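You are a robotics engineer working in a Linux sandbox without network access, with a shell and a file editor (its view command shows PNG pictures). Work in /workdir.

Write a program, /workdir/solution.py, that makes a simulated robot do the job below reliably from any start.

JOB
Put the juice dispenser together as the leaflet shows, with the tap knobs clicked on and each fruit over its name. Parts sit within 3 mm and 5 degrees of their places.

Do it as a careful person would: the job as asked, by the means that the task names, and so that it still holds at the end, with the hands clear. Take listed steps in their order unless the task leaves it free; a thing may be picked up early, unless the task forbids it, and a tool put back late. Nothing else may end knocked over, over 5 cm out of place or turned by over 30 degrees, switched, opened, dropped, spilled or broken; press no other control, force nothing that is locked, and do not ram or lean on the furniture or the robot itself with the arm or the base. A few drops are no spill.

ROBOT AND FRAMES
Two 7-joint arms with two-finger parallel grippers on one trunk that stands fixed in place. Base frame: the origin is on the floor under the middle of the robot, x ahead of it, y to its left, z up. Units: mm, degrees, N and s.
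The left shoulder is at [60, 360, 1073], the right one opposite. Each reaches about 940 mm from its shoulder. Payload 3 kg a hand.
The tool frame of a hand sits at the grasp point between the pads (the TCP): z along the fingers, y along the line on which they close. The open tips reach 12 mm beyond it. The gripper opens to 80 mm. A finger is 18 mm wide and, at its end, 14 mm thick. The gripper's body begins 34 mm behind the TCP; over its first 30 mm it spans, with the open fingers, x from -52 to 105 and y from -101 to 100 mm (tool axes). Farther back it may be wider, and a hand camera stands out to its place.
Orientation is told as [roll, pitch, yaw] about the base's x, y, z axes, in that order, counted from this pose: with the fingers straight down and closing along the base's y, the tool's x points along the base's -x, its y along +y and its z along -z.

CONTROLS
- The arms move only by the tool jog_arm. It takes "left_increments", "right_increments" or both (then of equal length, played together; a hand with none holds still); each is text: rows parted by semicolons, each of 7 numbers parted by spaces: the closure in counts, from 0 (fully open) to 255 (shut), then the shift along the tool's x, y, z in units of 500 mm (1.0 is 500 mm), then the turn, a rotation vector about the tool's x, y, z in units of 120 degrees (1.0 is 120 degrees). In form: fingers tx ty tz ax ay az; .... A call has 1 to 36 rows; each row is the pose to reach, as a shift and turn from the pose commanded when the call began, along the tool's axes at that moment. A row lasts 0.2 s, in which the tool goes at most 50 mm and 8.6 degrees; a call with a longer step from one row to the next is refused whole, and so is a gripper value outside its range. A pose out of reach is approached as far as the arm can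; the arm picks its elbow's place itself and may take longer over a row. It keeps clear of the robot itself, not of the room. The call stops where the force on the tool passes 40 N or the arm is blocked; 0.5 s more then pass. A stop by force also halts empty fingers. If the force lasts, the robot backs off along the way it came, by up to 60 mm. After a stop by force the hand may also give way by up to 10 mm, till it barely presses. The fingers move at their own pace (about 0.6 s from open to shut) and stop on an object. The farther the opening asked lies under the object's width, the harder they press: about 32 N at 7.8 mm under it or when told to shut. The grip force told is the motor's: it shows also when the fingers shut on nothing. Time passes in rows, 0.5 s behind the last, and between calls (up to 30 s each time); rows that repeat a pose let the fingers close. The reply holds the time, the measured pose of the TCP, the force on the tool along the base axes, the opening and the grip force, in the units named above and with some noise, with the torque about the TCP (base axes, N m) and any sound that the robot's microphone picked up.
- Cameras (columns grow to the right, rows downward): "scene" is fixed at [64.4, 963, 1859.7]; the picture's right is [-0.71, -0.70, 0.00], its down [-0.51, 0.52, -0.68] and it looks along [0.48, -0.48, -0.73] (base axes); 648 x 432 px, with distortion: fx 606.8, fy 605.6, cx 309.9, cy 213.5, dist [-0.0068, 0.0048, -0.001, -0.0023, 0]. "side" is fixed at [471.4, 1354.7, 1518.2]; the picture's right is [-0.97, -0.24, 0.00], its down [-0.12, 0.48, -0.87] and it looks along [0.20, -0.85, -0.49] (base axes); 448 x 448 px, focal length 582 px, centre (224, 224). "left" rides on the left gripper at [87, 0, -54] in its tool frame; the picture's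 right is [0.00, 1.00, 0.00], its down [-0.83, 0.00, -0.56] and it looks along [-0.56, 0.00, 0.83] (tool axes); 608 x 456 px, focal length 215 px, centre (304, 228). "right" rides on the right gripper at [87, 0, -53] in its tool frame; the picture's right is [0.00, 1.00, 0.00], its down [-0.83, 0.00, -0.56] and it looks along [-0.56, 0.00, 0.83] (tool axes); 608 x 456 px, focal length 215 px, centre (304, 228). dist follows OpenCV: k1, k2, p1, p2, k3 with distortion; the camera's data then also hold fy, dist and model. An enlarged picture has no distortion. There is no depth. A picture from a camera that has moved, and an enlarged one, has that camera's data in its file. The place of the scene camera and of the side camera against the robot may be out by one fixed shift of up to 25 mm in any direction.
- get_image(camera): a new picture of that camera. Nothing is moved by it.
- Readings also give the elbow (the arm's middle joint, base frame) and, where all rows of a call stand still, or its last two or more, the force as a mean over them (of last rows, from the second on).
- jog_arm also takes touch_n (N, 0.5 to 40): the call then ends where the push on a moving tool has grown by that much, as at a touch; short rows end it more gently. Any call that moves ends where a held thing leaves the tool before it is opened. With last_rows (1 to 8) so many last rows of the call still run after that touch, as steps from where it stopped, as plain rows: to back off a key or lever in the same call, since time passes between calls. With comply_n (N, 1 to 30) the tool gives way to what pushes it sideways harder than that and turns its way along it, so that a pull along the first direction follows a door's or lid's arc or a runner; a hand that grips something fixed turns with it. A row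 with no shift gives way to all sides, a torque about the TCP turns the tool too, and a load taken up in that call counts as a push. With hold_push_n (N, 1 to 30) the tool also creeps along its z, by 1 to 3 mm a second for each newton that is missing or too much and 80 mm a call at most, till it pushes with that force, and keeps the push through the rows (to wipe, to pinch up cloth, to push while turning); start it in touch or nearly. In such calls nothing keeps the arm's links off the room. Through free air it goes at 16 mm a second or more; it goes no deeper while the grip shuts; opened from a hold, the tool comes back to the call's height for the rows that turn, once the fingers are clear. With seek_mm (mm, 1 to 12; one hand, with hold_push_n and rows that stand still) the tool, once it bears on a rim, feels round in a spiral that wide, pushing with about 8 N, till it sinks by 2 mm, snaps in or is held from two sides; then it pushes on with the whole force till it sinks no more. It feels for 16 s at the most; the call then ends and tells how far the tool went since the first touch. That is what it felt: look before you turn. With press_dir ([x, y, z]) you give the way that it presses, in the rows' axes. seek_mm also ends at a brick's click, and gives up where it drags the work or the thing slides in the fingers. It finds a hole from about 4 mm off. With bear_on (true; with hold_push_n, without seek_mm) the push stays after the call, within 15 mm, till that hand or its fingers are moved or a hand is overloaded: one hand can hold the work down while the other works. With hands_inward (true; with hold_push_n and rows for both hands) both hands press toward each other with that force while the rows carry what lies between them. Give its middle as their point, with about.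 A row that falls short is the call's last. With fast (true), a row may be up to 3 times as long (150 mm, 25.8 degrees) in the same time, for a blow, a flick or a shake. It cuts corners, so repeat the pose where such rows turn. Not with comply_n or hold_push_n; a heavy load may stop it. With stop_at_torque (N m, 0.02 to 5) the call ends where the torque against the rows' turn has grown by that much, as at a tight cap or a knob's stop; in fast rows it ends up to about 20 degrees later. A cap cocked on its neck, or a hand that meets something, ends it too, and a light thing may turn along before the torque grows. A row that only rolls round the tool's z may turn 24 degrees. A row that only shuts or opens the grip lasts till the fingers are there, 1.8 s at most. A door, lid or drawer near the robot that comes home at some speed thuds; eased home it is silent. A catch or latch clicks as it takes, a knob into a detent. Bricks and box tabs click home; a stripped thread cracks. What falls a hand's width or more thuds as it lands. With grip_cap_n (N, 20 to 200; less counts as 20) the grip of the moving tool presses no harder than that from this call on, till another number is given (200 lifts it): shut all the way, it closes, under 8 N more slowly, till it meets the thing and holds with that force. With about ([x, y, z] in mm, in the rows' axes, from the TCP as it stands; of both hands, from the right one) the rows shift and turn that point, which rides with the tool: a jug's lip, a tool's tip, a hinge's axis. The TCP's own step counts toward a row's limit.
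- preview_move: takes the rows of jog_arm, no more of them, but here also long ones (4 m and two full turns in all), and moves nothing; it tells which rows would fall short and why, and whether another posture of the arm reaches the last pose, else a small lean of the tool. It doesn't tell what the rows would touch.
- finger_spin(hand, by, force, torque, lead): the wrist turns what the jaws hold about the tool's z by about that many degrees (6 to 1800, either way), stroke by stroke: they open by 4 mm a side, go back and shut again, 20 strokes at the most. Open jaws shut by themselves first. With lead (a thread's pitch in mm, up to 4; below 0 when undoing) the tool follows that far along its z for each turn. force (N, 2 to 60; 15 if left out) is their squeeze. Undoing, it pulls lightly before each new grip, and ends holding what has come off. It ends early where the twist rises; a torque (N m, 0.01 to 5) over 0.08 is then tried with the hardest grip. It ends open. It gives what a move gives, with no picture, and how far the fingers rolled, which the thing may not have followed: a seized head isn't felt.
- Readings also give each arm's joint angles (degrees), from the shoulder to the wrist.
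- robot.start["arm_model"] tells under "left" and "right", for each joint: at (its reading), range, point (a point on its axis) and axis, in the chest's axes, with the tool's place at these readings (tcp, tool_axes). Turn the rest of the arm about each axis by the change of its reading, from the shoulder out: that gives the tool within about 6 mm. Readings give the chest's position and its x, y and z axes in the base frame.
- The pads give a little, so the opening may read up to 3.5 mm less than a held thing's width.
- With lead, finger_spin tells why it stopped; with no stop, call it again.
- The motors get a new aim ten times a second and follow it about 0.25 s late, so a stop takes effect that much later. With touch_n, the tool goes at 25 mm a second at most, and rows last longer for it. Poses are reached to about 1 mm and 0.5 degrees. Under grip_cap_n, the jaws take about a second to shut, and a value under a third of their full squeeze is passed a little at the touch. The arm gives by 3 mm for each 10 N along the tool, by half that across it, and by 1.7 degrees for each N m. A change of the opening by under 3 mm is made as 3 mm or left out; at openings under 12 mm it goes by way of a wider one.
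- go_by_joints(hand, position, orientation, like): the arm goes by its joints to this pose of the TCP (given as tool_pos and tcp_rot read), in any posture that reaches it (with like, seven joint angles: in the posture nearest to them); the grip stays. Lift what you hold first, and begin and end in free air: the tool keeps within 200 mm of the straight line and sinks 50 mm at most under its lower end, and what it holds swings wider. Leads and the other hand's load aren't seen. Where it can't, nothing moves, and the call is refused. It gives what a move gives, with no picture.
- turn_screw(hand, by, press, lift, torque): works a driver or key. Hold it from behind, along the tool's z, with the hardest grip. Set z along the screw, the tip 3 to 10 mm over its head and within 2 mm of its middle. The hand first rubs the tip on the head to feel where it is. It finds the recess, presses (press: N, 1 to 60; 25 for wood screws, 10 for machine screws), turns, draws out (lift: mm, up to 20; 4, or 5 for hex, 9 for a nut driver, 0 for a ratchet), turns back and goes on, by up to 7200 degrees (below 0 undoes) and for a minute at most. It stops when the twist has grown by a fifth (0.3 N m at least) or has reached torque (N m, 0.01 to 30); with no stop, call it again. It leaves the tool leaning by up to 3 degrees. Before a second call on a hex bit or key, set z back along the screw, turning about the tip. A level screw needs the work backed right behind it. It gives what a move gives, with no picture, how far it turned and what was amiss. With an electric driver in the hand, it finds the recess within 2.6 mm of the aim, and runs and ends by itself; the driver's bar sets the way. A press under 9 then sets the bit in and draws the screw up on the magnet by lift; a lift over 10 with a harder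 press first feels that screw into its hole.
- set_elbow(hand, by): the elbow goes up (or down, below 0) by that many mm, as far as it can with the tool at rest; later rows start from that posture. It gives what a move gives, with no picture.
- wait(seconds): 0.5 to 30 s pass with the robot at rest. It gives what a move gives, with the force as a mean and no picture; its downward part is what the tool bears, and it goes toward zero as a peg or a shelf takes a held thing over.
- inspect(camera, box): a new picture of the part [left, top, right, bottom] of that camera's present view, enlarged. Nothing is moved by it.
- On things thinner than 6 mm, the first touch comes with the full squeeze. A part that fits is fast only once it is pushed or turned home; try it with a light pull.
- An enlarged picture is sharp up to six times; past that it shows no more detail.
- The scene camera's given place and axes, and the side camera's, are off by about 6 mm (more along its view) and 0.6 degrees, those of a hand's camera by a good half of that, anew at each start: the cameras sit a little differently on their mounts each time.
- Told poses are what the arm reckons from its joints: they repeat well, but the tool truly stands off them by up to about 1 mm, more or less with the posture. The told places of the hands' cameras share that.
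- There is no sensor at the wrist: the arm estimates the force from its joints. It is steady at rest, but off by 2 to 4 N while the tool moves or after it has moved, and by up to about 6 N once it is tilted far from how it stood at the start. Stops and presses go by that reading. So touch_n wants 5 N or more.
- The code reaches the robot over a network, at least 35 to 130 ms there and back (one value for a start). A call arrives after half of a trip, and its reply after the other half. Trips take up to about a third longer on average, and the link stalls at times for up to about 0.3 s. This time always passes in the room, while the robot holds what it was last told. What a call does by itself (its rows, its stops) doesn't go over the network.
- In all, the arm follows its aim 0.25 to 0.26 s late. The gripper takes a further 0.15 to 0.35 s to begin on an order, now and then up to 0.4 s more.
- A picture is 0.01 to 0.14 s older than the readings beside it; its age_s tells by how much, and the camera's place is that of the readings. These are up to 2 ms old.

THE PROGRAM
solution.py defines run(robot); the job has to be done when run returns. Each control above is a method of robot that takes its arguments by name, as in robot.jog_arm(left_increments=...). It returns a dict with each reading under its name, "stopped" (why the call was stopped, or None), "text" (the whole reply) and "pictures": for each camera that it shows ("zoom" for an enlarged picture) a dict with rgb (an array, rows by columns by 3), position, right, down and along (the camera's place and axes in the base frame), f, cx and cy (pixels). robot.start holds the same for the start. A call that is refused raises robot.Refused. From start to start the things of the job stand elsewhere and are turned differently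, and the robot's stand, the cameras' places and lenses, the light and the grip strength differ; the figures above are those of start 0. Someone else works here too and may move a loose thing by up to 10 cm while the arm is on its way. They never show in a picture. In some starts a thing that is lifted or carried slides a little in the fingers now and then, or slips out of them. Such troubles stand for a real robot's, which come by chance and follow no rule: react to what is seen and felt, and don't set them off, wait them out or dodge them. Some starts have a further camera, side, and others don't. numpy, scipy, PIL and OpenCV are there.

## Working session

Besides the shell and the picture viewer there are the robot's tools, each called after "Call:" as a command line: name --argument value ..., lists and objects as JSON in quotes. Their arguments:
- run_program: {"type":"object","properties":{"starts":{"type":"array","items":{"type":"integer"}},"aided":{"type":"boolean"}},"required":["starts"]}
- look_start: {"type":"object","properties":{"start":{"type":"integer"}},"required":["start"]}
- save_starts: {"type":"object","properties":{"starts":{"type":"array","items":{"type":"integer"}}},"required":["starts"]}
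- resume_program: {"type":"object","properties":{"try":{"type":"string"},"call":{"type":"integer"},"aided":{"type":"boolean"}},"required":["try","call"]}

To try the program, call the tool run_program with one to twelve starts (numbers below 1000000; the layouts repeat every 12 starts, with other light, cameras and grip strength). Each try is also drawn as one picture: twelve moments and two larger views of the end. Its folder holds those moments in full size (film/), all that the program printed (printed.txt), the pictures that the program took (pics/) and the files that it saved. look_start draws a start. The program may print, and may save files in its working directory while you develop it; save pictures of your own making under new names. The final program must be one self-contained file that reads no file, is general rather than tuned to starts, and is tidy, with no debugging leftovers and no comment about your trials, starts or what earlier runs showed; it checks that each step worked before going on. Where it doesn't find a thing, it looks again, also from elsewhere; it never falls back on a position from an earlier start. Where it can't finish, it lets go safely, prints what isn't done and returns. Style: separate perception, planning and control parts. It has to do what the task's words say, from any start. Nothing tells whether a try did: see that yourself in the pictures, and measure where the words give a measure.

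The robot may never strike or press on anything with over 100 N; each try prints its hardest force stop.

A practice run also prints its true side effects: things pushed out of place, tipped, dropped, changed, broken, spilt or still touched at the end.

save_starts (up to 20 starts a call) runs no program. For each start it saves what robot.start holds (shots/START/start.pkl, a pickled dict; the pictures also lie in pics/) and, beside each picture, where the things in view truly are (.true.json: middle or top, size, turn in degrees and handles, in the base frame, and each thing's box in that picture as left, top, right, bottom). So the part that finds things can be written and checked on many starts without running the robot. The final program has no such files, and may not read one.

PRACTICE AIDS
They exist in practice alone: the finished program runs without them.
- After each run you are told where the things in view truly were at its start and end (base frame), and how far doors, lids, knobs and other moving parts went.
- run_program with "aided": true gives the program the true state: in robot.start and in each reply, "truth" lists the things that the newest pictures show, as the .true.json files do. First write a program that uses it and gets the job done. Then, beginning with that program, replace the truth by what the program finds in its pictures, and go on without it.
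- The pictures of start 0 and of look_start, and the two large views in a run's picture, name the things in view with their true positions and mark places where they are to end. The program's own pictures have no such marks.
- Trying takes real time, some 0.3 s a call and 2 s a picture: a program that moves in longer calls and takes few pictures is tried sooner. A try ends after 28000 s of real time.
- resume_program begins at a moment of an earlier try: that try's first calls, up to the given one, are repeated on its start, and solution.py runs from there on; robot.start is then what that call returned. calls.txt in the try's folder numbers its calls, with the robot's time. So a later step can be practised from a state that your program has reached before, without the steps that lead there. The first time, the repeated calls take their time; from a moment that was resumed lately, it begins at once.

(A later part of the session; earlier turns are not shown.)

View /tmp/m_scene.png

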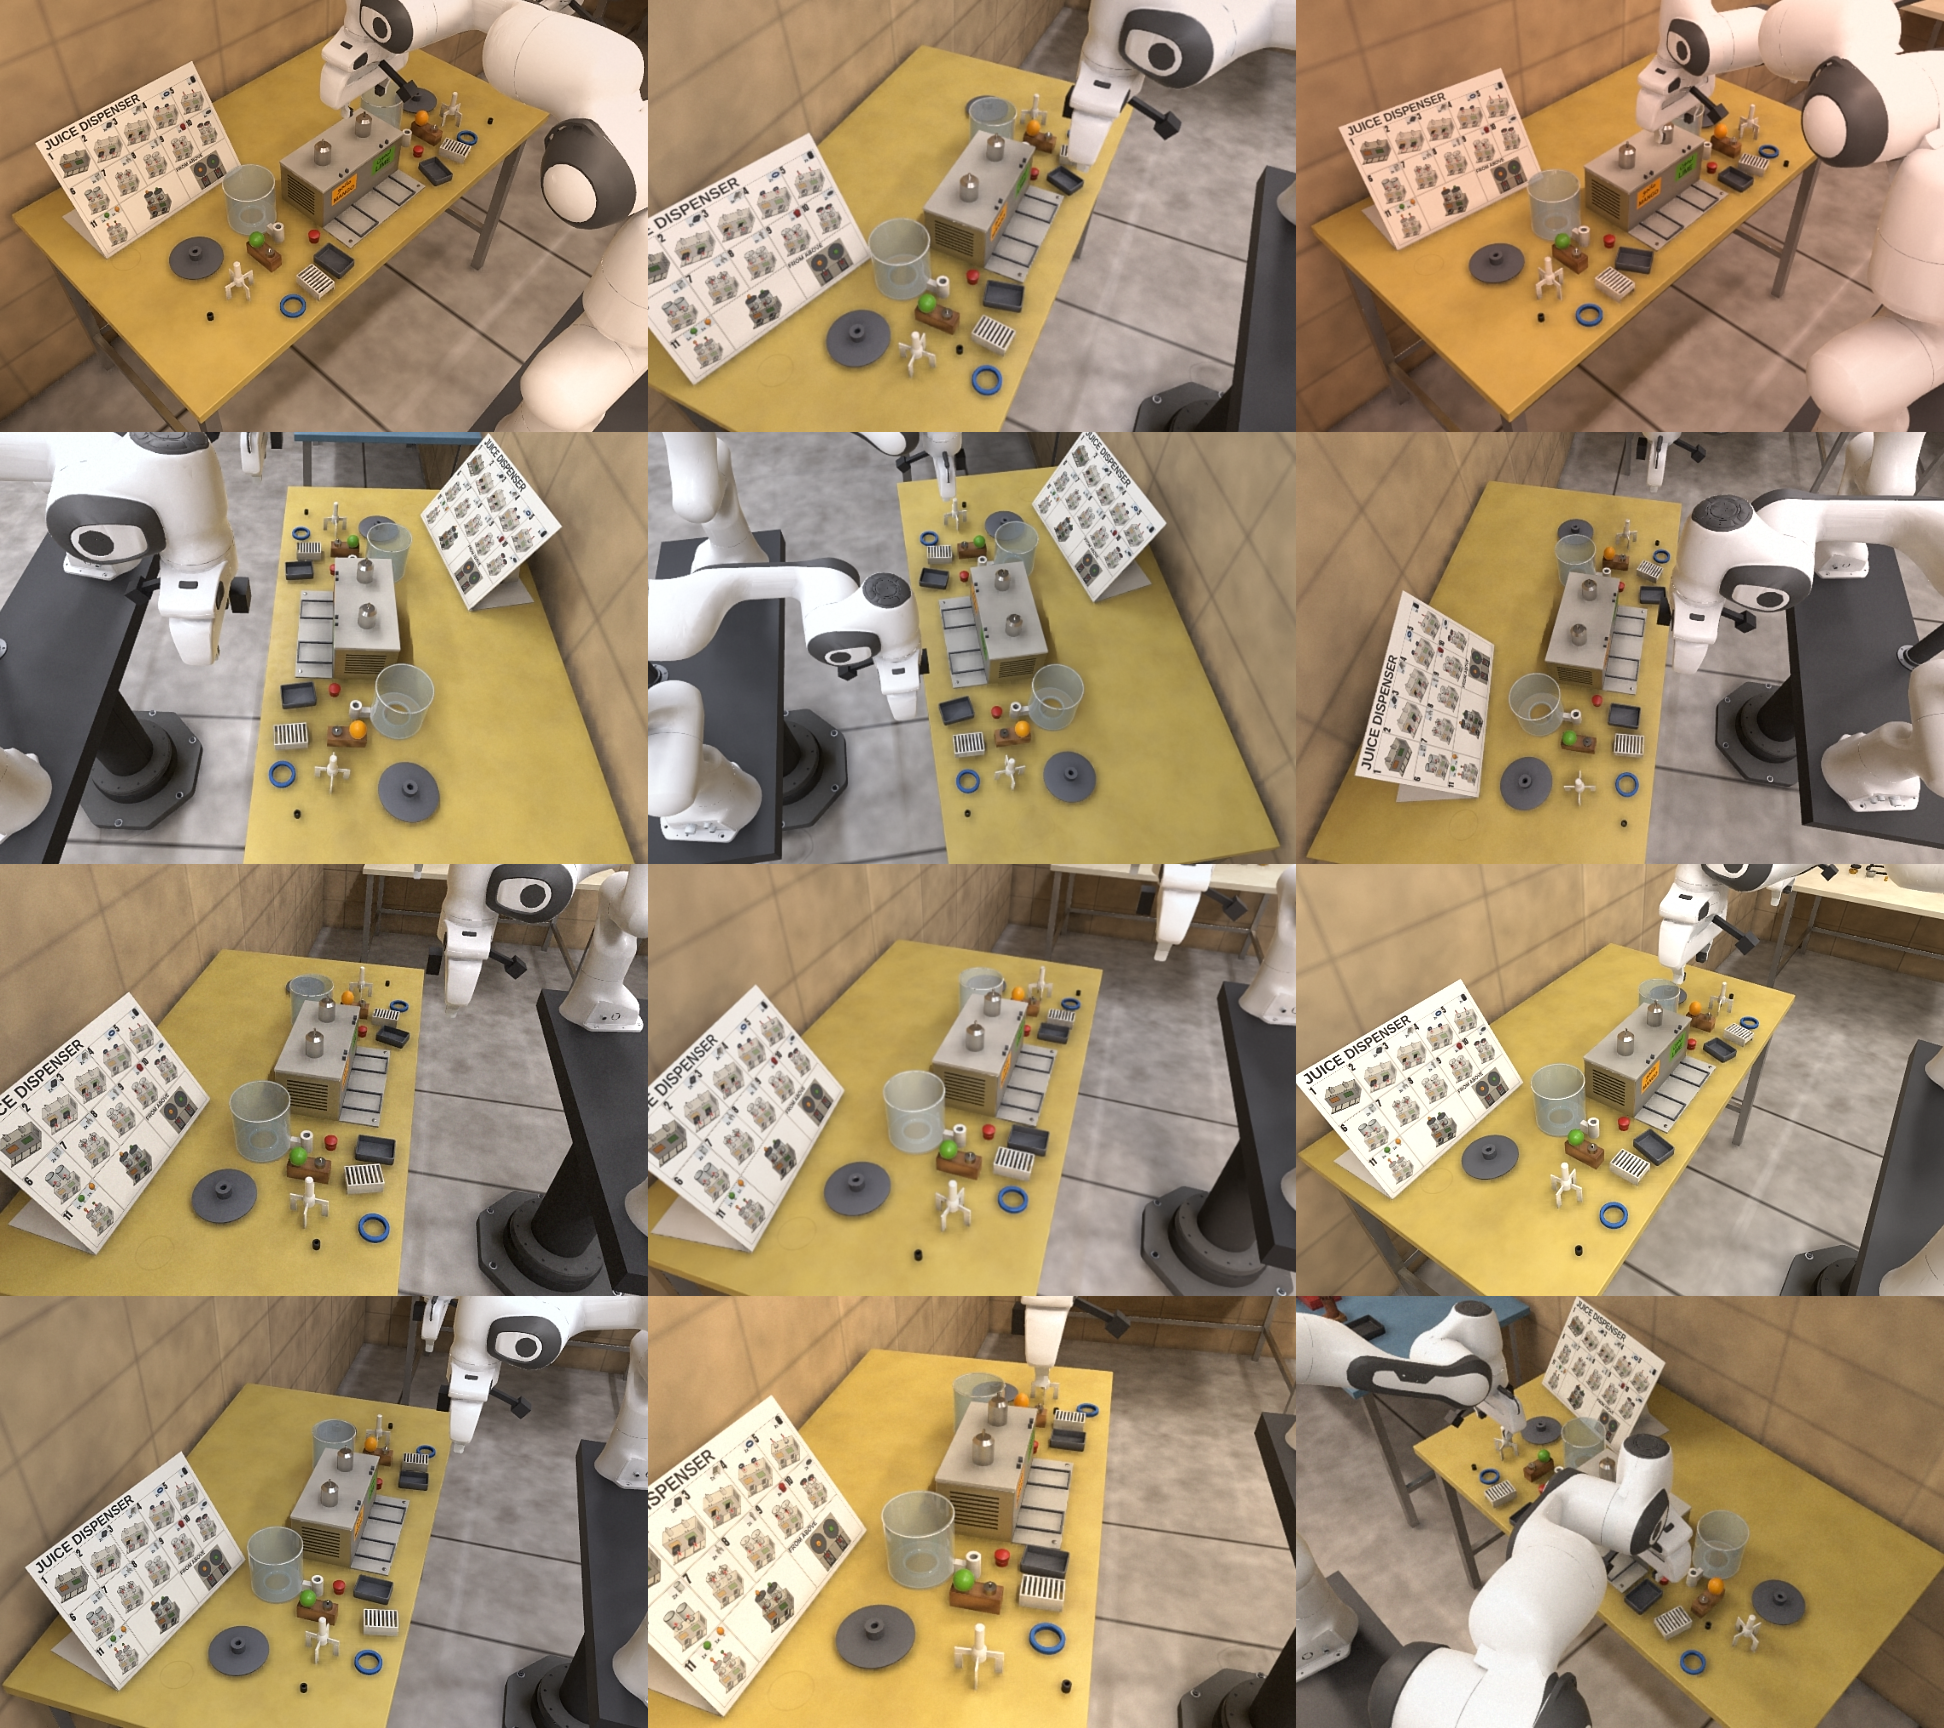

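```bash
cd /workdir && cat > solution.py <<'E'
from PIL import Image
def run(robot):
    def z(cam,box,name):
        r=robot.inspect(camera=cam,box=box)
        p=r['pictures']['zoom']
        print(name,p['rgb'].shape,{k:v for k,v in p.items() if k!='rgb'}, r['text'][:300], list(r.keys()))
        Image.fromarray(p['rgb']).save(name+'.png')
    z('scene',[30,55,245,260],'leaf_all')
    z('left',[305,262,475,392],'leaf_left')
    z('scene',[270,100,430,250],'base')
    z('scene',[165,155,365,330],'parts')
    z('side',[95,215,295,390],'parts_side')
    z('side',[160,140,310,280],'base_side')
E
```

```text
(no output)
```

Call:
run_program --starts '[0]' --aided true

```text
start 0: the program ran to its end; ended at 1 s after 6 calls; force stops 0; side effects: none; picture: runs/002_start0/film.png
truly, at the start (base frame, mm): drip pan middle [611.0, 303.0, 751.0], turned -87.0 degrees; drip grid middle [597.0, 377.0, 754.0], turned -91.0 degrees; bowl seal middle [592.0, 452.0, 746.0], turned -98.0 degrees; paddle bearing middle [697.0, 594.0, 748.0], turned -63.0 degrees; dispenser bowl middle [826.0, 340.0, 802.0], turned -90.0 degrees; stirring paddle middle [705.0, 503.0, 790.0], turned -95.0 degrees; bowl lid middle [843.0, 516.0, 756.0], turned -74.0 degrees; tap piston middle [713.0, 405.0, 769.0], turned -90.0 degrees; mango topper middle [757.0, -205.0, 787.0], turned -90.0 degrees; drip pan middle [625.0, -101.0, 751.0], turned -108.0 degrees; drip grid middle [635.0, -201.0, 754.0], turned -76.0 degrees; bowl seal middle [645.0, -277.0, 746.0], turned -91.0 degrees; paddle bearing middle [640.0, -384.0, 748.0], turned -67.0 degrees; dispenser bowl middle [826.0, -140.0, 802.0], turned -90.0 degrees; stirring paddle middle [727.0, -309.0, 790.0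], turned -94.0 degrees; bowl lid middle [852.0, -312.0, 756.0], turned -90.0 degrees
truly, at the end (base frame, mm): drip pan middle [611.0, 303.0, 751.0], turned -87.0 degrees; drip grid middle [597.0, 377.0, 754.0], turned -91.0 degrees; bowl seal middle [592.0, 452.0, 746.0], turned -98.0 degrees; paddle bearing middle [697.0, 594.0, 748.0], turned -63.0 degrees; dispenser bowl middle [826.0, 340.0, 802.0], turned -90.0 degrees; stirring paddle middle [705.0, 503.0, 790.0], turned -95.0 degrees; bowl lid middle [843.0, 516.0, 756.0], turned -74.0 degrees; tap piston middle [713.0, 405.0, 769.0], turned -90.0 degrees; mango topper middle [757.0, -205.0, 787.0], turned -90.0 degrees; drip pan middle [625.0, -101.0, 751.0], turned -108.0 degrees; drip grid middle [635.0, -201.0, 754.0], turned -76.0 degrees; bowl seal middle [645.0, -277.0, 746.0], turned -91.0 degrees; paddle bearing middle [640.0, -384.0, 748.0], turned -67.0 degrees; dispenser bowl middle [826.0, -140.0, 802.0], turned -90.0 degrees; stirring paddle middle [727.0, -309.0, 790.0], turned -94.0 degrees; bowl lid middle [852.0, -312.0, 756.0], turned -90.0 degrees
leaf_all (436, 648, 3) {'position': array([  64.4,  963. , 1859.7]), 'right': array([-0.7123, -0.7019,  0.    ]), 'down': array([-0.5148,  0.5224, -0.6798]), 'along': array([ 0.4771, -0.4842, -0.7334]), 'f': 1288.9, 'cx': 689.4, 'cy': 337.0, 'age_s': 0.113} 2.12 times; it has an f, cx and cy of its own ['stopped', 'text', '2.12 times; it has an f, cx and cy of its own', 'truth', 'pictures']
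leaf_left (456, 608, 3) {'position': array([ 529.6,  235.9, 1217.8]), 'right': array([ 2.2e-03,  1.0e+00, -4.0e-04]), 'down': array([ 0.827 , -0.0015,  0.5623]), 'along': array([ 0.5623, -0.0015, -0.827 ]), 'f': 752.6, 'cx': 2.3, 'cy': -119.3, 'age_s': 0.033} 3.51 times; it has an f, cx and cy of its own ['stopped', 'text', '3.51 times; it has an f, cx and cy of its own', 'truth', 'pictures']
base (436, 648, 3) {'position': array([  64.4,  963. , 1859.7]), 'right': array([-0.7123, -0.7019,  0.    ]), 'down': array([-0.5148,  0.5224, -0.6798]), 'along': array([ 0.4771, -0.4842, -0.7334]), 'f': 1759.3, 'cx': 207.4, 'cy': 329.9, 'age_s': 0.111} 2.90 times; it has an f, cx and cy of its own ['stopped', 'text', '2.90 times; it has an f, cx and cy of its own', 'truth', 'pictures']
parts (436, 648, 3) {'position': array([  64.4,  963. , 1859.7]), 'right': array([-0.7123, -0.7019,  0.    ]), 'down': array([-0.5148,  0.5224, -0.6798]), 'along': array([ 0.4771, -0.4842, -0.7334]), 'f': 1508.0, 'cx': 435.1, 'cy': 145.7, 'age_s': 0.1} 2.49 times; it has an f, cx and cy of its own ['stopped', 'text', '2.49 times; it has an f, cx and cy of its own', 'truth', 'pictures']
parts_side (448, 448, 3) {'position': array([ 471.4, 1354.7, 1518.2]), 'right': array([-0.972 , -0.2351,  0.    ]), 'down': array([-0.1153,  0.4765, -0.8716]), 'along': array([ 0.2049, -0.8472, -0.4902]), 'f': 1302.8, 'cx': 289.0, 'cy': 48.2, 'age_s': 0.106} 2.24 times; it has an f, cx and cy of its own ['stopped', 'text', '2.24 times; it has an f, cx and cy of its own', 'truth', 'pictures']
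base_side (448, 448, 3) {'position': array([ 471.4, 1354.7, 1518.2]), 'right': array([-0.972 , -0.2351,  0.    ]), 'down': array([-0.1153,  0.4765, -0.8716]), 'along': array([ 0.2049, -0.8472, -0.4902]), 'f': 1737.1, 'cx': 191.1, 'cy': 265.8, 'age_s': 0.075} 2.99 times; it has an f, cx and cy of its own ['stopped', 'text', '2.99 times; it has an f, cx and cy of its own', 'truth', 'pictures']
```

```bash
cd /workdir && ls -R runs/002_start0 | head -60; cat runs/002_start0/calls.txt; ls
```

```text
runs/002_start0:
base.png
base_side.png
calls.txt
film
film.png
leaf_all.png
leaf_left.png
parts.png
parts_side.png
pics
printed.txt
solution.py

runs/002_start0/film:
00_0s.png
01_0s.png
02_0s.png
03_0s.png
04_0s.png
05_0s.png
06_1s.png
07_1s.png
08_1s.png
09_1s.png
10_1s.png
11_1s.png

runs/002_start0/pics:
000_left.json
000_left.png
000_right.json
000_right.png
000_scene.json
000_scene.png
000_side.json
000_side.png
001_zoom.json
001_zoom.png
002_zoom.json
002_zoom.png
003_zoom.json
003_zoom.png
004_zoom.json
004_zoom.png
005_zoom.json
005_zoom.png
006_zoom.json
006_zoom.png
1 0.1 s inspect
2 0.2 s inspect
3 0.5 s inspect
4 0.7 s inspect
5 0.8 s inspect
6 1.0 s inspect
pics
runs
shots
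showtrue.py
solution.py
start0
```

```bash
cd /workdir && cat > mont.py <<'E'
import sys
from PIL import Image
out=sys.argv[1]; n=int(sys.argv[2]); fs=sys.argv[3:]
ims=[Image.open(f).convert('RGB') for f in fs]
w=max(i.width for i in ims);h=max(i.height for i in ims)
M=Image.new('RGB',(w*n,h*((len(ims)+n-1)//n)))
for k,i in enumerate(ims): M.paste(i,((k%n)*w,(k//n)*h))
M.save(out)
E
cd runs/002_start0; python3 ../../mont.py /tmp/m.png 3 leaf_all.png leaf_left.png base.png parts.png parts_side.png base_side.png
```

```text
(no output)
```

View /tmp/m.png

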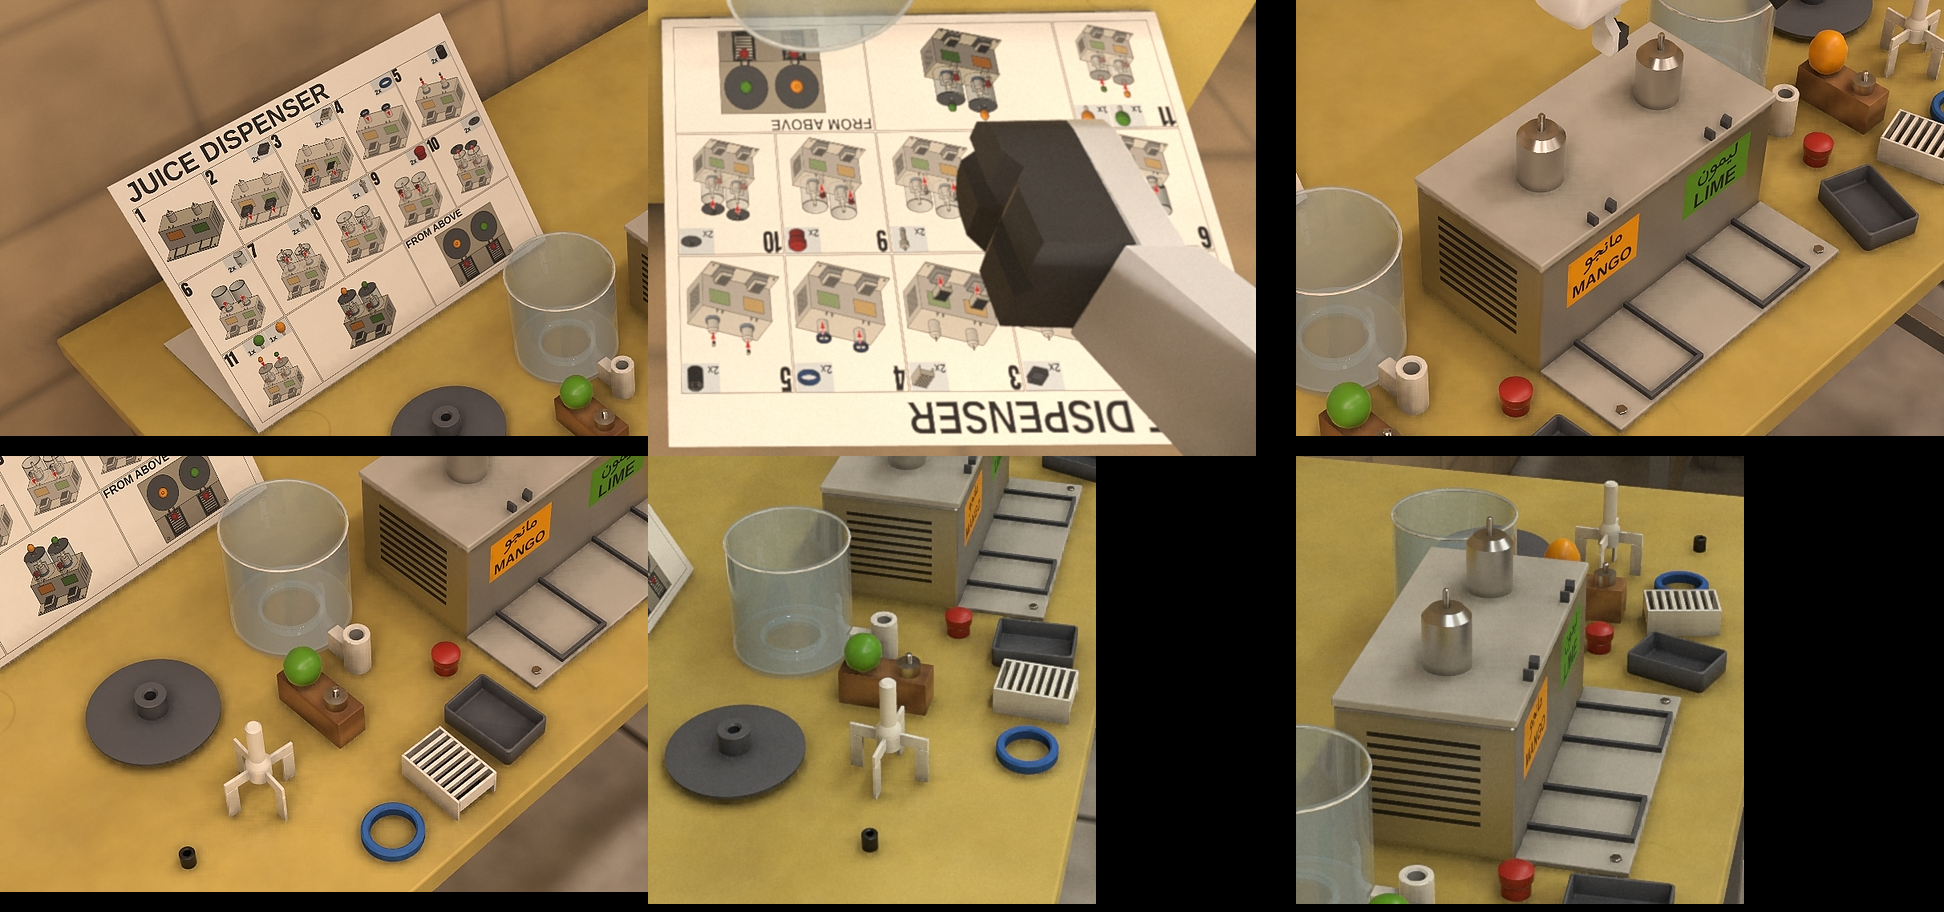

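```bash
mkdir -p /workdir/dev && cd /workdir && cat > dev/xlib.py <<'E'
import numpy as np, cv2, pickle
from PIL import Image
from scipy.spatial.transform import Rotation as Rot
R0=np.diag([-1.,1.,-1.])
def rpy(r=0,p=0,y=0): return Rot.from_euler('xyz',[r,p,y],degrees=True).as_matrix()@R0
def counts(w): return float(np.clip(255*(1-w/80.),0,255))
class Arm:
    def __init__(s,robot,side):
        s.r=robot;s.side=side;s.open=80.;s.upd(robot.start); s.open=80. if s.grip<1 and s.width>78 else s.width
    def upd(s,rep):
        k=s.side
        if k+'_tool_pos' in rep:
            s.pos=np.array(rep[k+'_tool_pos'],float);s.R=rpy(*rep[k+'_tcp_rot']);s.rot=rep[k+'_tcp_rot']
            s.width=rep[k+'_width'];s.force=np.array(rep[k+'_ft_force']);s.grip=rep[k+'_grasp_force'];s.j=rep.get(k+'_joint angles');s.t=rep['time']
        s.rep=rep
    def rows(s,pos,R=None,step=45,astep=8,hold=0,w=None):
        if w is not None: s.open=w
        R=s.R if R is None else R
        d=s.R.T@(np.array(pos,float)-s.pos); rv=Rot.from_matrix(s.R.T@R).as_rotvec(degrees=True)
        n=int(max(1,np.ceil(np.linalg.norm(d)/step),np.ceil(np.linalg.norm(rv)/astep)))
        fr=[(i+1)/n for i in range(n)]+[1]*hold
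        return ';'.join(' '.join(f'{v:.6f}' for v in [counts(s.open),*(d*f/500),*(rv*f/120)]) for f in fr)
    def go(s,pos,R=None,step=45,astep=8,hold=0,w=None,v=True,**kw):
        rep=s.r.jog_arm(**{s.side+'_increments':s.rows(pos,R,step,astep,hold,w)},**kw)
        s.upd(rep)
        if v: s.show('go '+str(np.round(pos,1)))
        return rep
    def show(s,m=''):
        known=('left_','right_','chest','time')
        extra=[l for l in s.rep['text'].split('\n') if not l.startswith(known)]
        print(s.side,m,'t',s.t,'->',s.pos,s.rot,'F',s.force,'w',s.width,'g',s.grip,s.rep['stopped'],extra, list(s.rep.get('pictures',{})))
    def rel(s,d,**kw): return s.go(s.pos+np.array(d,float),**kw)
    def cam(s):
        return dict(position=s.pos+s.R@[87,0,-54],right=s.R@[0,1,0],down=s.R@[-.827,0,-.562],along=s.R@[-.562,0,.827],f=214.6,cx=304,cy=228)
    def zoom(s,pt,z,name=None):
        u,v=proj(s.cam(),pt); w,h=304/z,228/z
        u=np.clip(u,w,608-w);v=np.clip(v,h,456-h)
        rep=s.r.inspect(camera=s.side,box=[int(round(x)) for x in (u-w,v-h,u+w,v+h)])
        p=rep['pictures']['zoom']
        if name: save(name,p,s,rep)
        return p
    def pic(s,name=None):
        rep=s.r.get_image(camera=s.side);p=rep['pictures'][s.side]
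        if name: save(name,p,s,rep)
        return p
def save(name,p,arm=None,rep=None):
    Image.fromarray(p['rgb']).save(name+'.png')
    d={k:v for k,v in p.items() if k!='rgb'}
    if arm: d.update(tcp=arm.pos,R=arm.R,width=arm.width,side=arm.side)
    if rep: d['truth']=rep.get('truth')
    pickle.dump(d,open(name+'.pkl','wb'))
def proj(c,P):
    d=np.asarray(P,float)-c['position'];z=d@c['along']
    return np.stack([c['cx']+c['f']*(d@c['right'])/z,c['cy']+c['f']*(d@c['down'])/z],-1)
def fixzoom(robot,cam,pt,z,name):
    c=robot.start['pictures'][cam] if cam in robot.start.get('pictures',{}) else FIX.setdefault(cam,None) or FIX.__setitem__(cam,robot.get_image(camera=cam)['pictures'][cam]) or FIX[cam]
    H,W=c['rgb'].shape[:2];u,v=proj(c,pt);w,h=W/2/z,H/2/z
    u=np.clip(u,w,W-w);v=np.clip(v,h,H-h)
    rep=robot.inspect(camera=cam,box=[int(round(x)) for x in (u-w,v-h,u+w,v+h)])
    save(name,rep['pictures']['zoom'],None,rep)
FIX={}
def lookpose(target,dist,tilt,yaw=0,off=0):
    """tool pose so camera sees target at 'off' degrees from optical axis (toward nadir), ray tilted from vertical by tilt"""
    R=rpy(0,34.2-off-tilt,yaw)
    d=Rot.from_euler('z',yaw,degrees=True).apply([np.sin(np.radians(tilt)),0,-np.cos(np.radians(tilt))])
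    return np.array(target)-d*dist-R@[87,0,-54],R
E
cat > dev/e1.py <<'E'
def run(robot):
    L=Arm(robot,'left');R=Arm(robot,'right')
    rep=L.go([860,450,1080],rpy(0,-20,0))
    print(rep['text'])
    p=L.pic('leaf')
    n=0
    for v0 in (60,130,200):
        for u0 in (150,240,330,420):
            rep=robot.inspect(camera='left',box=[u0,v0,u0+120,v0+90]);save(f'leaf{n:02d}',rep['pictures']['zoom']);n+=1
    for i,(u,v) in enumerate([(45,105),(110,70),(65,160),(130,125),(85,190),(150,140)]):
        rep=robot.inspect(camera='scene',box=[u,v,u+108,v+72]);save(f'sleaf{i:02d}',rep['pictures']['zoom'])
E
cat dev/xlib.py dev/e1.py > solution.py
```

```text
(no output)
```

Call:
run_program --starts '[0]' --aided true

```text
start 0: the program ran to its end; ended at 7 s after 20 calls; force stops 0; side effects: none; picture: runs/003_start0/film.png
truly, at the start (base frame, mm): drip pan middle [611.0, 303.0, 751.0], turned -87.0 degrees; drip grid middle [597.0, 377.0, 754.0], turned -91.0 degrees; bowl seal middle [592.0, 452.0, 746.0], turned -98.0 degrees; paddle bearing middle [697.0, 594.0, 748.0], turned -63.0 degrees; dispenser bowl middle [826.0, 340.0, 802.0], turned -90.0 degrees; stirring paddle middle [705.0, 503.0, 790.0], turned -95.0 degrees; bowl lid middle [843.0, 516.0, 756.0], turned -74.0 degrees; tap piston middle [713.0, 405.0, 769.0], turned -90.0 degrees; mango topper middle [757.0, -205.0, 787.0], turned -90.0 degrees; drip pan middle [625.0, -101.0, 751.0], turned -108.0 degrees; drip grid middle [635.0, -201.0, 754.0], turned -76.0 degrees; bowl seal middle [645.0, -277.0, 746.0], turned -91.0 degrees; paddle bearing middle [640.0, -384.0, 748.0], turned -67.0 degrees; dispenser bowl middle [826.0, -140.0, 802.0], turned -90.0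 degrees; stirring paddle middle [727.0, -309.0, 790.0], turned -94.0 degrees; bowl lid middle [852.0, -312.0, 756.0], turned -90.0 degrees
truly, at the end (base frame, mm): drip pan middle [611.0, 303.0, 751.0], turned -87.0 degrees; drip grid middle [597.0, 377.0, 754.0], turned -91.0 degrees; bowl seal middle [592.0, 452.0, 746.0], turned -98.0 degrees; paddle bearing middle [697.0, 594.0, 748.0], turned -63.0 degrees; dispenser bowl middle [826.0, 340.0, 802.0], turned -90.0 degrees; stirring paddle middle [705.0, 503.0, 790.0], turned -95.0 degrees; bowl lid middle [843.0, 516.0, 756.0], turned -74.0 degrees; tap piston middle [713.0, 405.0, 769.0], turned -90.0 degrees; mango topper middle [757.0, -205.0, 787.0], turned -90.0 degrees; drip pan middle [625.0, -101.0, 751.0], turned -108.0 degrees; drip grid middle [635.0, -201.0, 754.0], turned -76.0 degrees; bowl seal middle [645.0, -277.0, 746.0], turned -91.0 degrees; paddle bearing middle [640.0, -384.0, 748.0], turned -67.0 degrees; dispenser bowl middle [826.0, -140.0, 802.0], turned -90.0 degrees; stirring paddle middle [727.0, -309.0, 790.0], turned -94.0 degrees; bowl lid middle [852.0, -312.0, 756.0], turned -90.0 degrees
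left go [ 860  450 1080] t 2.9 -> [ 859.7  449.9 1080.7] [0.0, -20.2, 0.0] F [-0.5  1.9 -4.3] w 80.1 g 0.0 None ["left joints allow a turn about the tool's z of: [210.0, -140.0]"] []
time: 2.9
left_tool_pos: [859.7, 449.9, 1080.7]
left_tcp_rot: [0.0, -20.2, 0.0]
left_ft_force: [-0.5, 1.9, -4.3]
left_torque: [-0.08, -0.19, -0.22]
left_width: 80.1
left_grasp_force: 0.0
left_joint angles: [-6.3, 37.9, -0.9, 68.2, 3.6, 54.0, -8.5]
left_elbow: [316.9, 390.0, 1272.1]
right_tool_pos: [491.9, -196.2, 1158.7]
right_tcp_rot: [0.1, 0.1, -0.2]
right_ft_force: [-2.0, -0.8, 1.6]
right_torque: [0.18, -0.08, 0.03]
right_width: 80.1
right_grasp_force: 0.0
right_joint angles: [10.8, -17.9, 8.8, 124.7, 2.9, 73.1, 18.5]
right_elbow: [38.0, -351.0, 1398.9]
left joints allow a turn about the tool's z of: [210.0, -140.0]
chest position: [0.1, -0.1, 1073.0]
chest axes: [[1.0, 0.0, 0.0], [0.0, 1.0, 0.0], [0.0, 0.0, 1.0]]
```

```bash
cd /workdir/runs/003_start0; python3 ../../mont.py /tmp/m.png 2 sleaf0*.png; python3 ../../mont.py /tmp/m2.png 1 leaf.png
```

```text
(no output)
```

View /tmp/m.png

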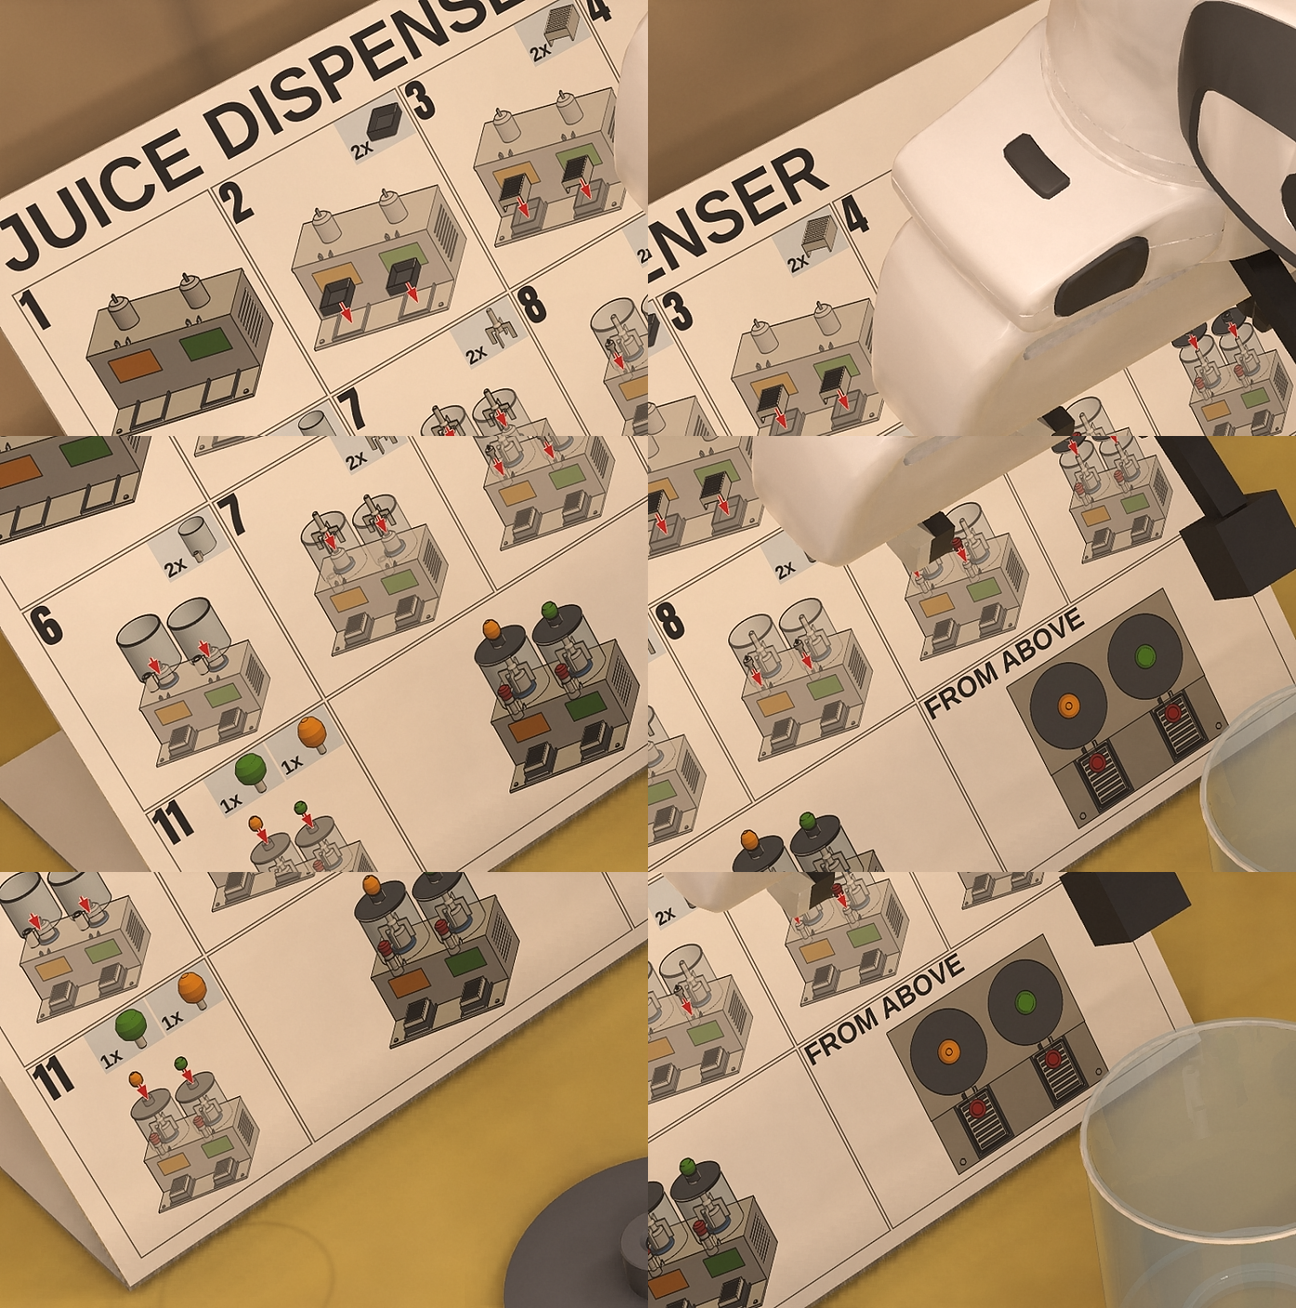

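View /tmp/m2.png

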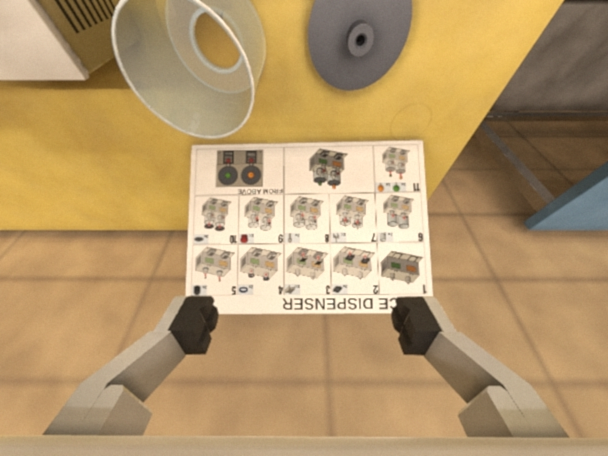

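```bash
cd /workdir/runs/003_start0; python3 -c "
from PIL import Image
M=Image.new('RGB',(608*3,456*2))
for k,n in enumerate([10,9,8,6,5,4]):
    M.paste(Image.open(f'leaf{n:02d}.png').rotate(180),((k%3)*608,(k//3)*456))
M.save('/tmp/m.png')"
```

```text
(no output)
```

View /tmp/m.png

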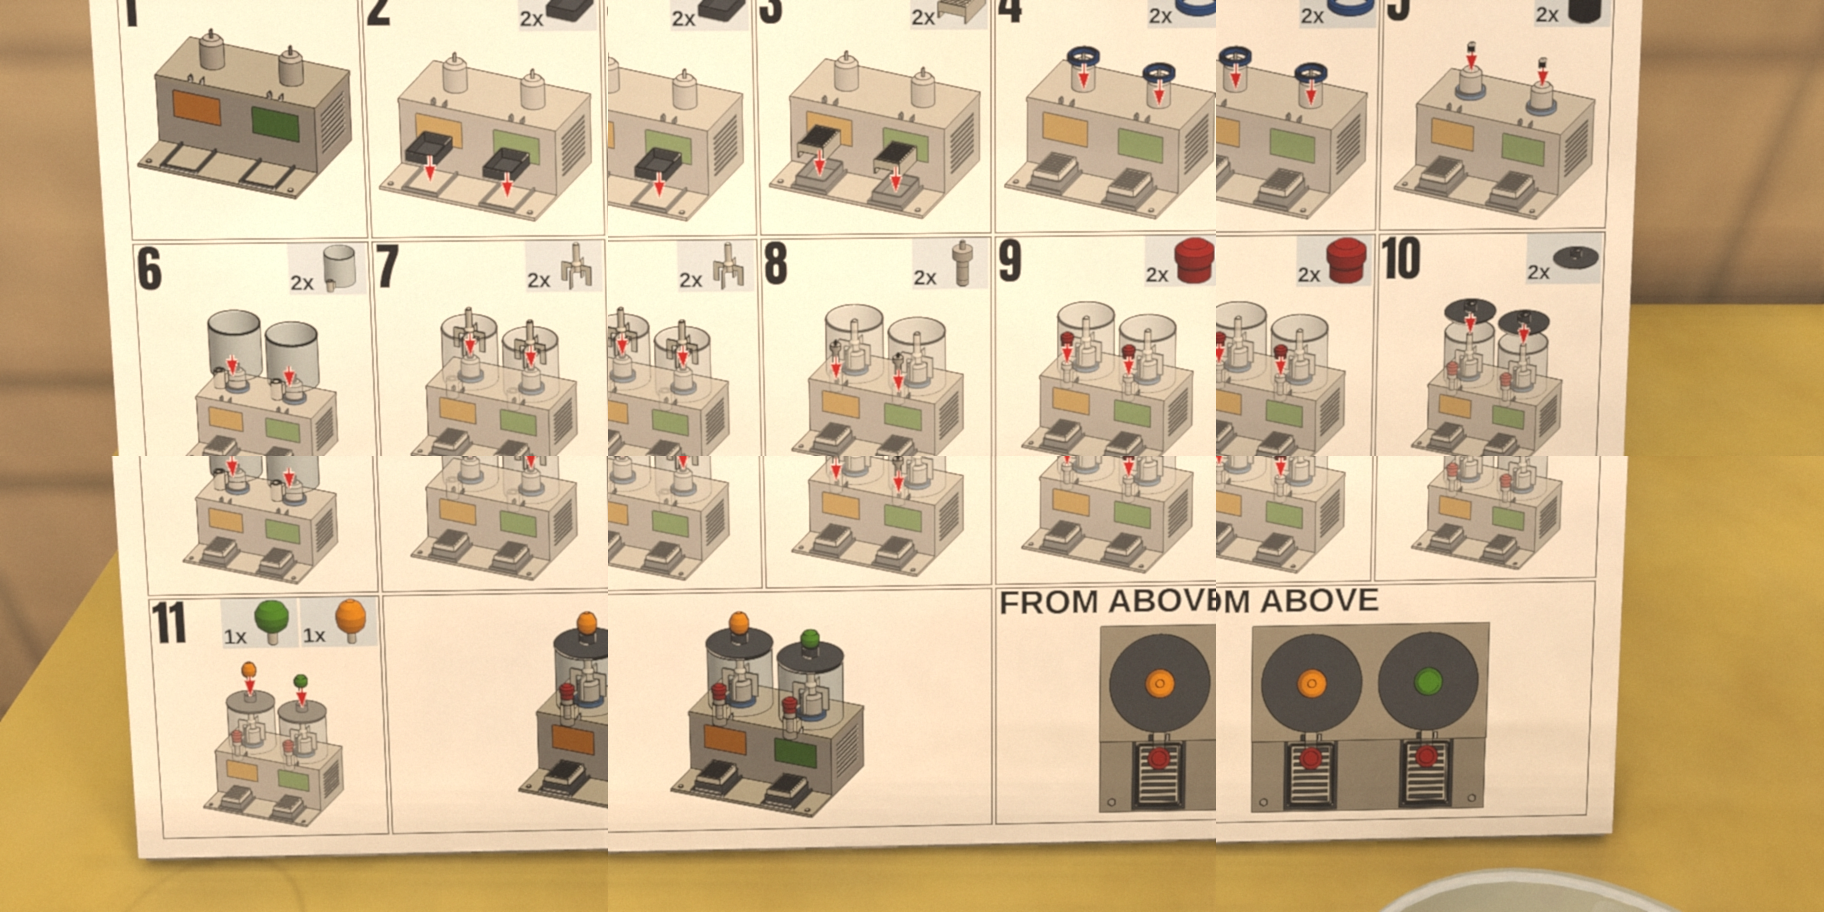

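```bash
cd /workdir && cat > dev/e2.py <<'E'
def run(robot):
    L=Arm(robot,'left');R=Arm(robot,'right')
    y0=100
    R.go([500,-300,1150])
    L.go([840,y0,1060],rpy());L.pic('a_base');L.zoom([790,y0,850],2,'a_base_z');L.zoom([826,y0+70,900],6,'a_post')
    L.go([720,y0,1000],rpy());L.pic('b_base');L.zoom([780,y0,820],1.6,'b_base_z');L.zoom([826,y0+70,900],5,'b_post');L.zoom([700,y0+70,745],5,'b_frame');L.zoom([765,y0+70,870],6,'b_lug')
    L.go([760,380,960],rpy());L.pic('c_all');L.zoom([735,340,790],6,'c_tap');L.zoom([713,405,790],6,'c_piston');L.zoom([690,300,755],6,'c_knob');L.zoom([757,405,790],6,'c_lime');L.zoom([826,340,800],2,'c_bowl')
    L.go([690,340,900],rpy());L.zoom([611,303,751],4,'d_pan');L.zoom([597,377,751],4,'d_grid')
    L.go([680,452,880],rpy());L.zoom([592,452,751],6,'d_seal')
    L.go([790,503,920],rpy());L.zoom([705,503,800],4,'d_paddle');L.zoom([843,516,760],3,'d_lid');L.zoom([697,594,750],6,'d_bearing')
    L.go([620,503,960],rpy())
    # low oblique views
    L.go([560,503,900],rpy(0,-35,0));L.zoom([705,503,790],4,'e_paddle');L.zoom([843,516,755],6,'e_lid');L.zoom([697,594,748],6,'e_bearing');L.zoom([735,405,775],6,'e_block');L.zoom([780,340,790],4,'e_bowl');L.zoom([592,452,746],6,'e_seal');L.zoom([597,377,754],5,'e_grid')
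    L.go([540,300,880],rpy(0,-35,0));L.zoom([690,300,752],6,'f_knob');L.zoom([735,340,770],6,'f_tap');L.zoom([611,303,751],4,'f_pan');L.zoom([597,377,754],4,'f_grid');L.zoom([826,170,890],6,'f_post')
    L.go([560,300,1000],rpy());
    for w in (80,40,20,0):
        L.go(L.pos,w=w,hold=5);L.pic(f'g_w{w}')
    L.zoom(L.pos,3,'g_w0z')
E
cat dev/xlib.py dev/e2.py > solution.py
```

```text
(no output)
```

Call:
run_program --starts '[0]' --aided true

```text
start 0: the program ran to its end; ended at 37 s after 52 calls; force stops 0; side effects: none; picture: runs/004_start0/film.png
truly, at the start (base frame, mm): drip pan middle [611.0, 303.0, 751.0], turned -87.0 degrees; drip grid middle [597.0, 377.0, 754.0], turned -91.0 degrees; bowl seal middle [592.0, 452.0, 746.0], turned -98.0 degrees; paddle bearing middle [697.0, 594.0, 748.0], turned -63.0 degrees; dispenser bowl middle [826.0, 340.0, 802.0], turned -90.0 degrees; stirring paddle middle [705.0, 503.0, 790.0], turned -95.0 degrees; bowl lid middle [843.0, 516.0, 756.0], turned -74.0 degrees; tap piston middle [713.0, 405.0, 769.0], turned -90.0 degrees; mango topper middle [757.0, -205.0, 787.0], turned -90.0 degrees; drip pan middle [625.0, -101.0, 751.0], turned -108.0 degrees; drip grid middle [635.0, -201.0, 754.0], turned -76.0 degrees; bowl seal middle [645.0, -277.0, 746.0], turned -91.0 degrees; paddle bearing middle [640.0, -384.0, 748.0], turned -67.0 degrees; dispenser bowl middle [826.0, -140.0, 802.0], turned -90.0 degrees; stirring paddle middle [727.0, -309.0, 790.0], turned -94.0 degrees; bowl lid middle [852.0, -312.0, 756.0], turned -90.0 degrees
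truly, at the end (base frame, mm): drip pan middle [611.0, 303.0, 751.0], turned -87.0 degrees; drip grid middle [597.0, 377.0, 754.0], turned -91.0 degrees; bowl seal middle [592.0, 452.0, 746.0], turned -98.0 degrees; paddle bearing middle [697.0, 594.0, 748.0], turned -63.0 degrees; dispenser bowl middle [826.0, 340.0, 802.0], turned -90.0 degrees; stirring paddle middle [705.0, 503.0, 790.0], turned -95.0 degrees; bowl lid middle [843.0, 516.0, 756.0], turned -74.0 degrees; tap piston middle [713.0, 405.0, 769.0], turned -90.0 degrees; mango topper middle [757.0, -205.0, 787.0], turned -90.0 degrees; drip pan middle [625.0, -101.0, 751.0], turned -108.0 degrees; drip grid middle [635.0, -201.0, 754.0], turned -76.0 degrees; bowl seal middle [645.0, -277.0, 746.0], turned -91.0 degrees; paddle bearing middle [640.0, -384.0, 748.0], turned -67.0 degrees; dispenser bowl middle [826.0, -140.0, 802.0], turned -90.0 degrees; stirring paddle middle [727.0, -309.0, 790.0], turned -94.0 degrees; bowl lid middle [852.0, -312.0, 756.0], turned -90.0 degrees
hed as far as the arm can: row 6 (row 6: the arm is stretched; short by 11.0 mm and 0.0 degrees)', "left joints allow a turn about the tool's z of: [230.0, -100.0]"] []
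left go [ 720  100 1000] t 5.8 -> [ 719.7  100.5 1000.6] [0.0, -0.2, -0.1] F [3.4 2.7 0.5] w 80.1 g 0.2 None ["left joints allow a turn about the tool's z of: [250.0, -100.0]"] []
left go [760 380 960] t 8.9 -> [758.9 379.6 959.1] [-0.1, 0.0, 0.1] F [ 2.1  0.  -0.7] w 80.1 g 0.1 None ["left joints allow a turn about the tool's z of: [220.0, -130.0]"] []
left go [690 340 900] t 11.4 -> [689.  340.1 900. ] [0.1, -0.1, 0.2] F [ 2.2  1.6 -1.3] w 80.1 g 0.0 None ["left joints allow a turn about the tool's z of: [240.0, -150.0]"] []
left go [680 452 880] t 13.0 -> [681.1 452.5 880.4] [-0.1, 0.1, 0.0] F [ 0.3 -0.1 -1.5] w 80.1 g 0.1 None ["left joints allow a turn about the tool's z of: [230.0, -160.0]"] []
left go [790 503 920] t 14.4 -> [789.5 502.1 920.4] [-0.1, 0.2, 0.1] F [ 1.2  2.1 -2.3] w 80.1 g 0.0 None ["left joints allow a turn about the tool's z of: [210.0, -140.0]"] []
left go [620 503 960] t 17.1 -> [621.6 503.6 959.4] [0.0, 0.1, 0.1] F [ 0.8  0.5 -0.4] w 80.1 g 0.2 None ["left joints allow a turn about the tool's z of: [200.0, -140.0]"] []
left go [560 503 900] t 19.3 -> [558.8 503.7 900. ] [0.6, -35.0, -0.5] F [ 0.4  0.1 -1.1] w 80.1 g 0.0 None ["left joints allow a turn about the tool's z of: [90.0, -300.0]"] []
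left go [540 300 880] t 23.4 -> [540.  299.9 881.1] [-0.3, -35.2, 0.0] F [-0.5 -1.2 -1.8] w 80.1 g 0.0 None ["left joints allow a turn about the tool's z of: [160.0, -260.0]"] []
left go [ 560  300 1000] t 27.8 -> [559.6 301.1 999.5] [0.1, 0.1, 0.1] F [ 1.7  2.5 -1.2] w 80.1 g 0.0 None ["left joints allow a turn about the tool's z of: [210.0, -160.0]"] []
left go [559.6 301.1 999.5] t 29.5 -> [560.  300.4 999.4] [0.0, 0.2, -0.1] F [ 1.3  3.  -1.3] w 80.1 g 0.1 None ["left joints allow a turn about the tool's z of: [210.0, -160.0]"] []
left go [560.  300.4 999.4] t 32.1 -> [560.  300.5 999.4] [0.0, 0.2, -0.1] F [ 1.3  3.  -1.3] w 40.0 g 0.1 None ["left joints allow a turn about the tool's z of: [210.0, -160.0]"] []
left go [560.  300.5 999.4] t 34.5 -> [560.  300.4 999.4] [0.0, 0.2, -0.1] F [ 1.3  3.1 -1.4] w 20.0 g 0.1 None ["left joints allow a turn about the tool's z of: [210.0, -160.0]"] []
left go [560.  300.4 999.4] t 36.8 -> [560.  300.5 999.4] [0.0, 0.2, -0.1] F [ 1.4  3.  -1.4] w 0.0 g 25.4 None ["left joints allow a turn about the tool's z of: [210.0, -160.0]"] []
```

```bash
cd /workdir/runs/004_start0; head -3 printed.txt; python3 ../../mont.py /tmp/m.png 3 a_base_z.png a_post.png b_base.png b_post.png b_frame.png b_lug.png c_all.png c_tap.png c_piston.png c_knob.png c_lime.png c_bowl.png;  python3 ../../mont.py /tmp/m2.png 3 d_*.png e_paddle.png e_lid.png e_bearing.png e_block.png e_bowl.png e_seal.png; python3 ../../mont.py /tmp/m3.png 3 e_grid.png f_*.png g_w40.png g_w0.png g_w0z.png
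```

```text
right go [ 500 -300 1150] t 1.2 -> [ 500.1 -300.1 1150.2] [0.2, 0.0, -0.1] F [ 0.6  1.6 -0.5] w 80.1 g 0.1 None ["right joints allow a turn about the tool's z of: [120.0, -270.0]"] []
left go [ 840  100 1060] t 3.4 -> [ 799.1  124.5 1078. ] [0.0, 0.0, -0.1] F [ 0.8  2.9 -1. ] w 80.1 g 0.1 None ['left hand out of reach, approached as far as the arm can: row 6 (row 6: the arm is stretched; short by 11.0 mm and 0.0 degrees)', "left joints allow a turn about the tool's z of: [230.0, -100.0]"] []
left go [ 720  100 1000] t 5.8 -> [ 719.7  100.5 1000.6] [0.0, -0.2, -0.1] F [3.4 2.7 0.5] w 80.1 g 0.2 None ["left joints allow a turn about the tool's z of: [250.0, -100.0]"] []
```

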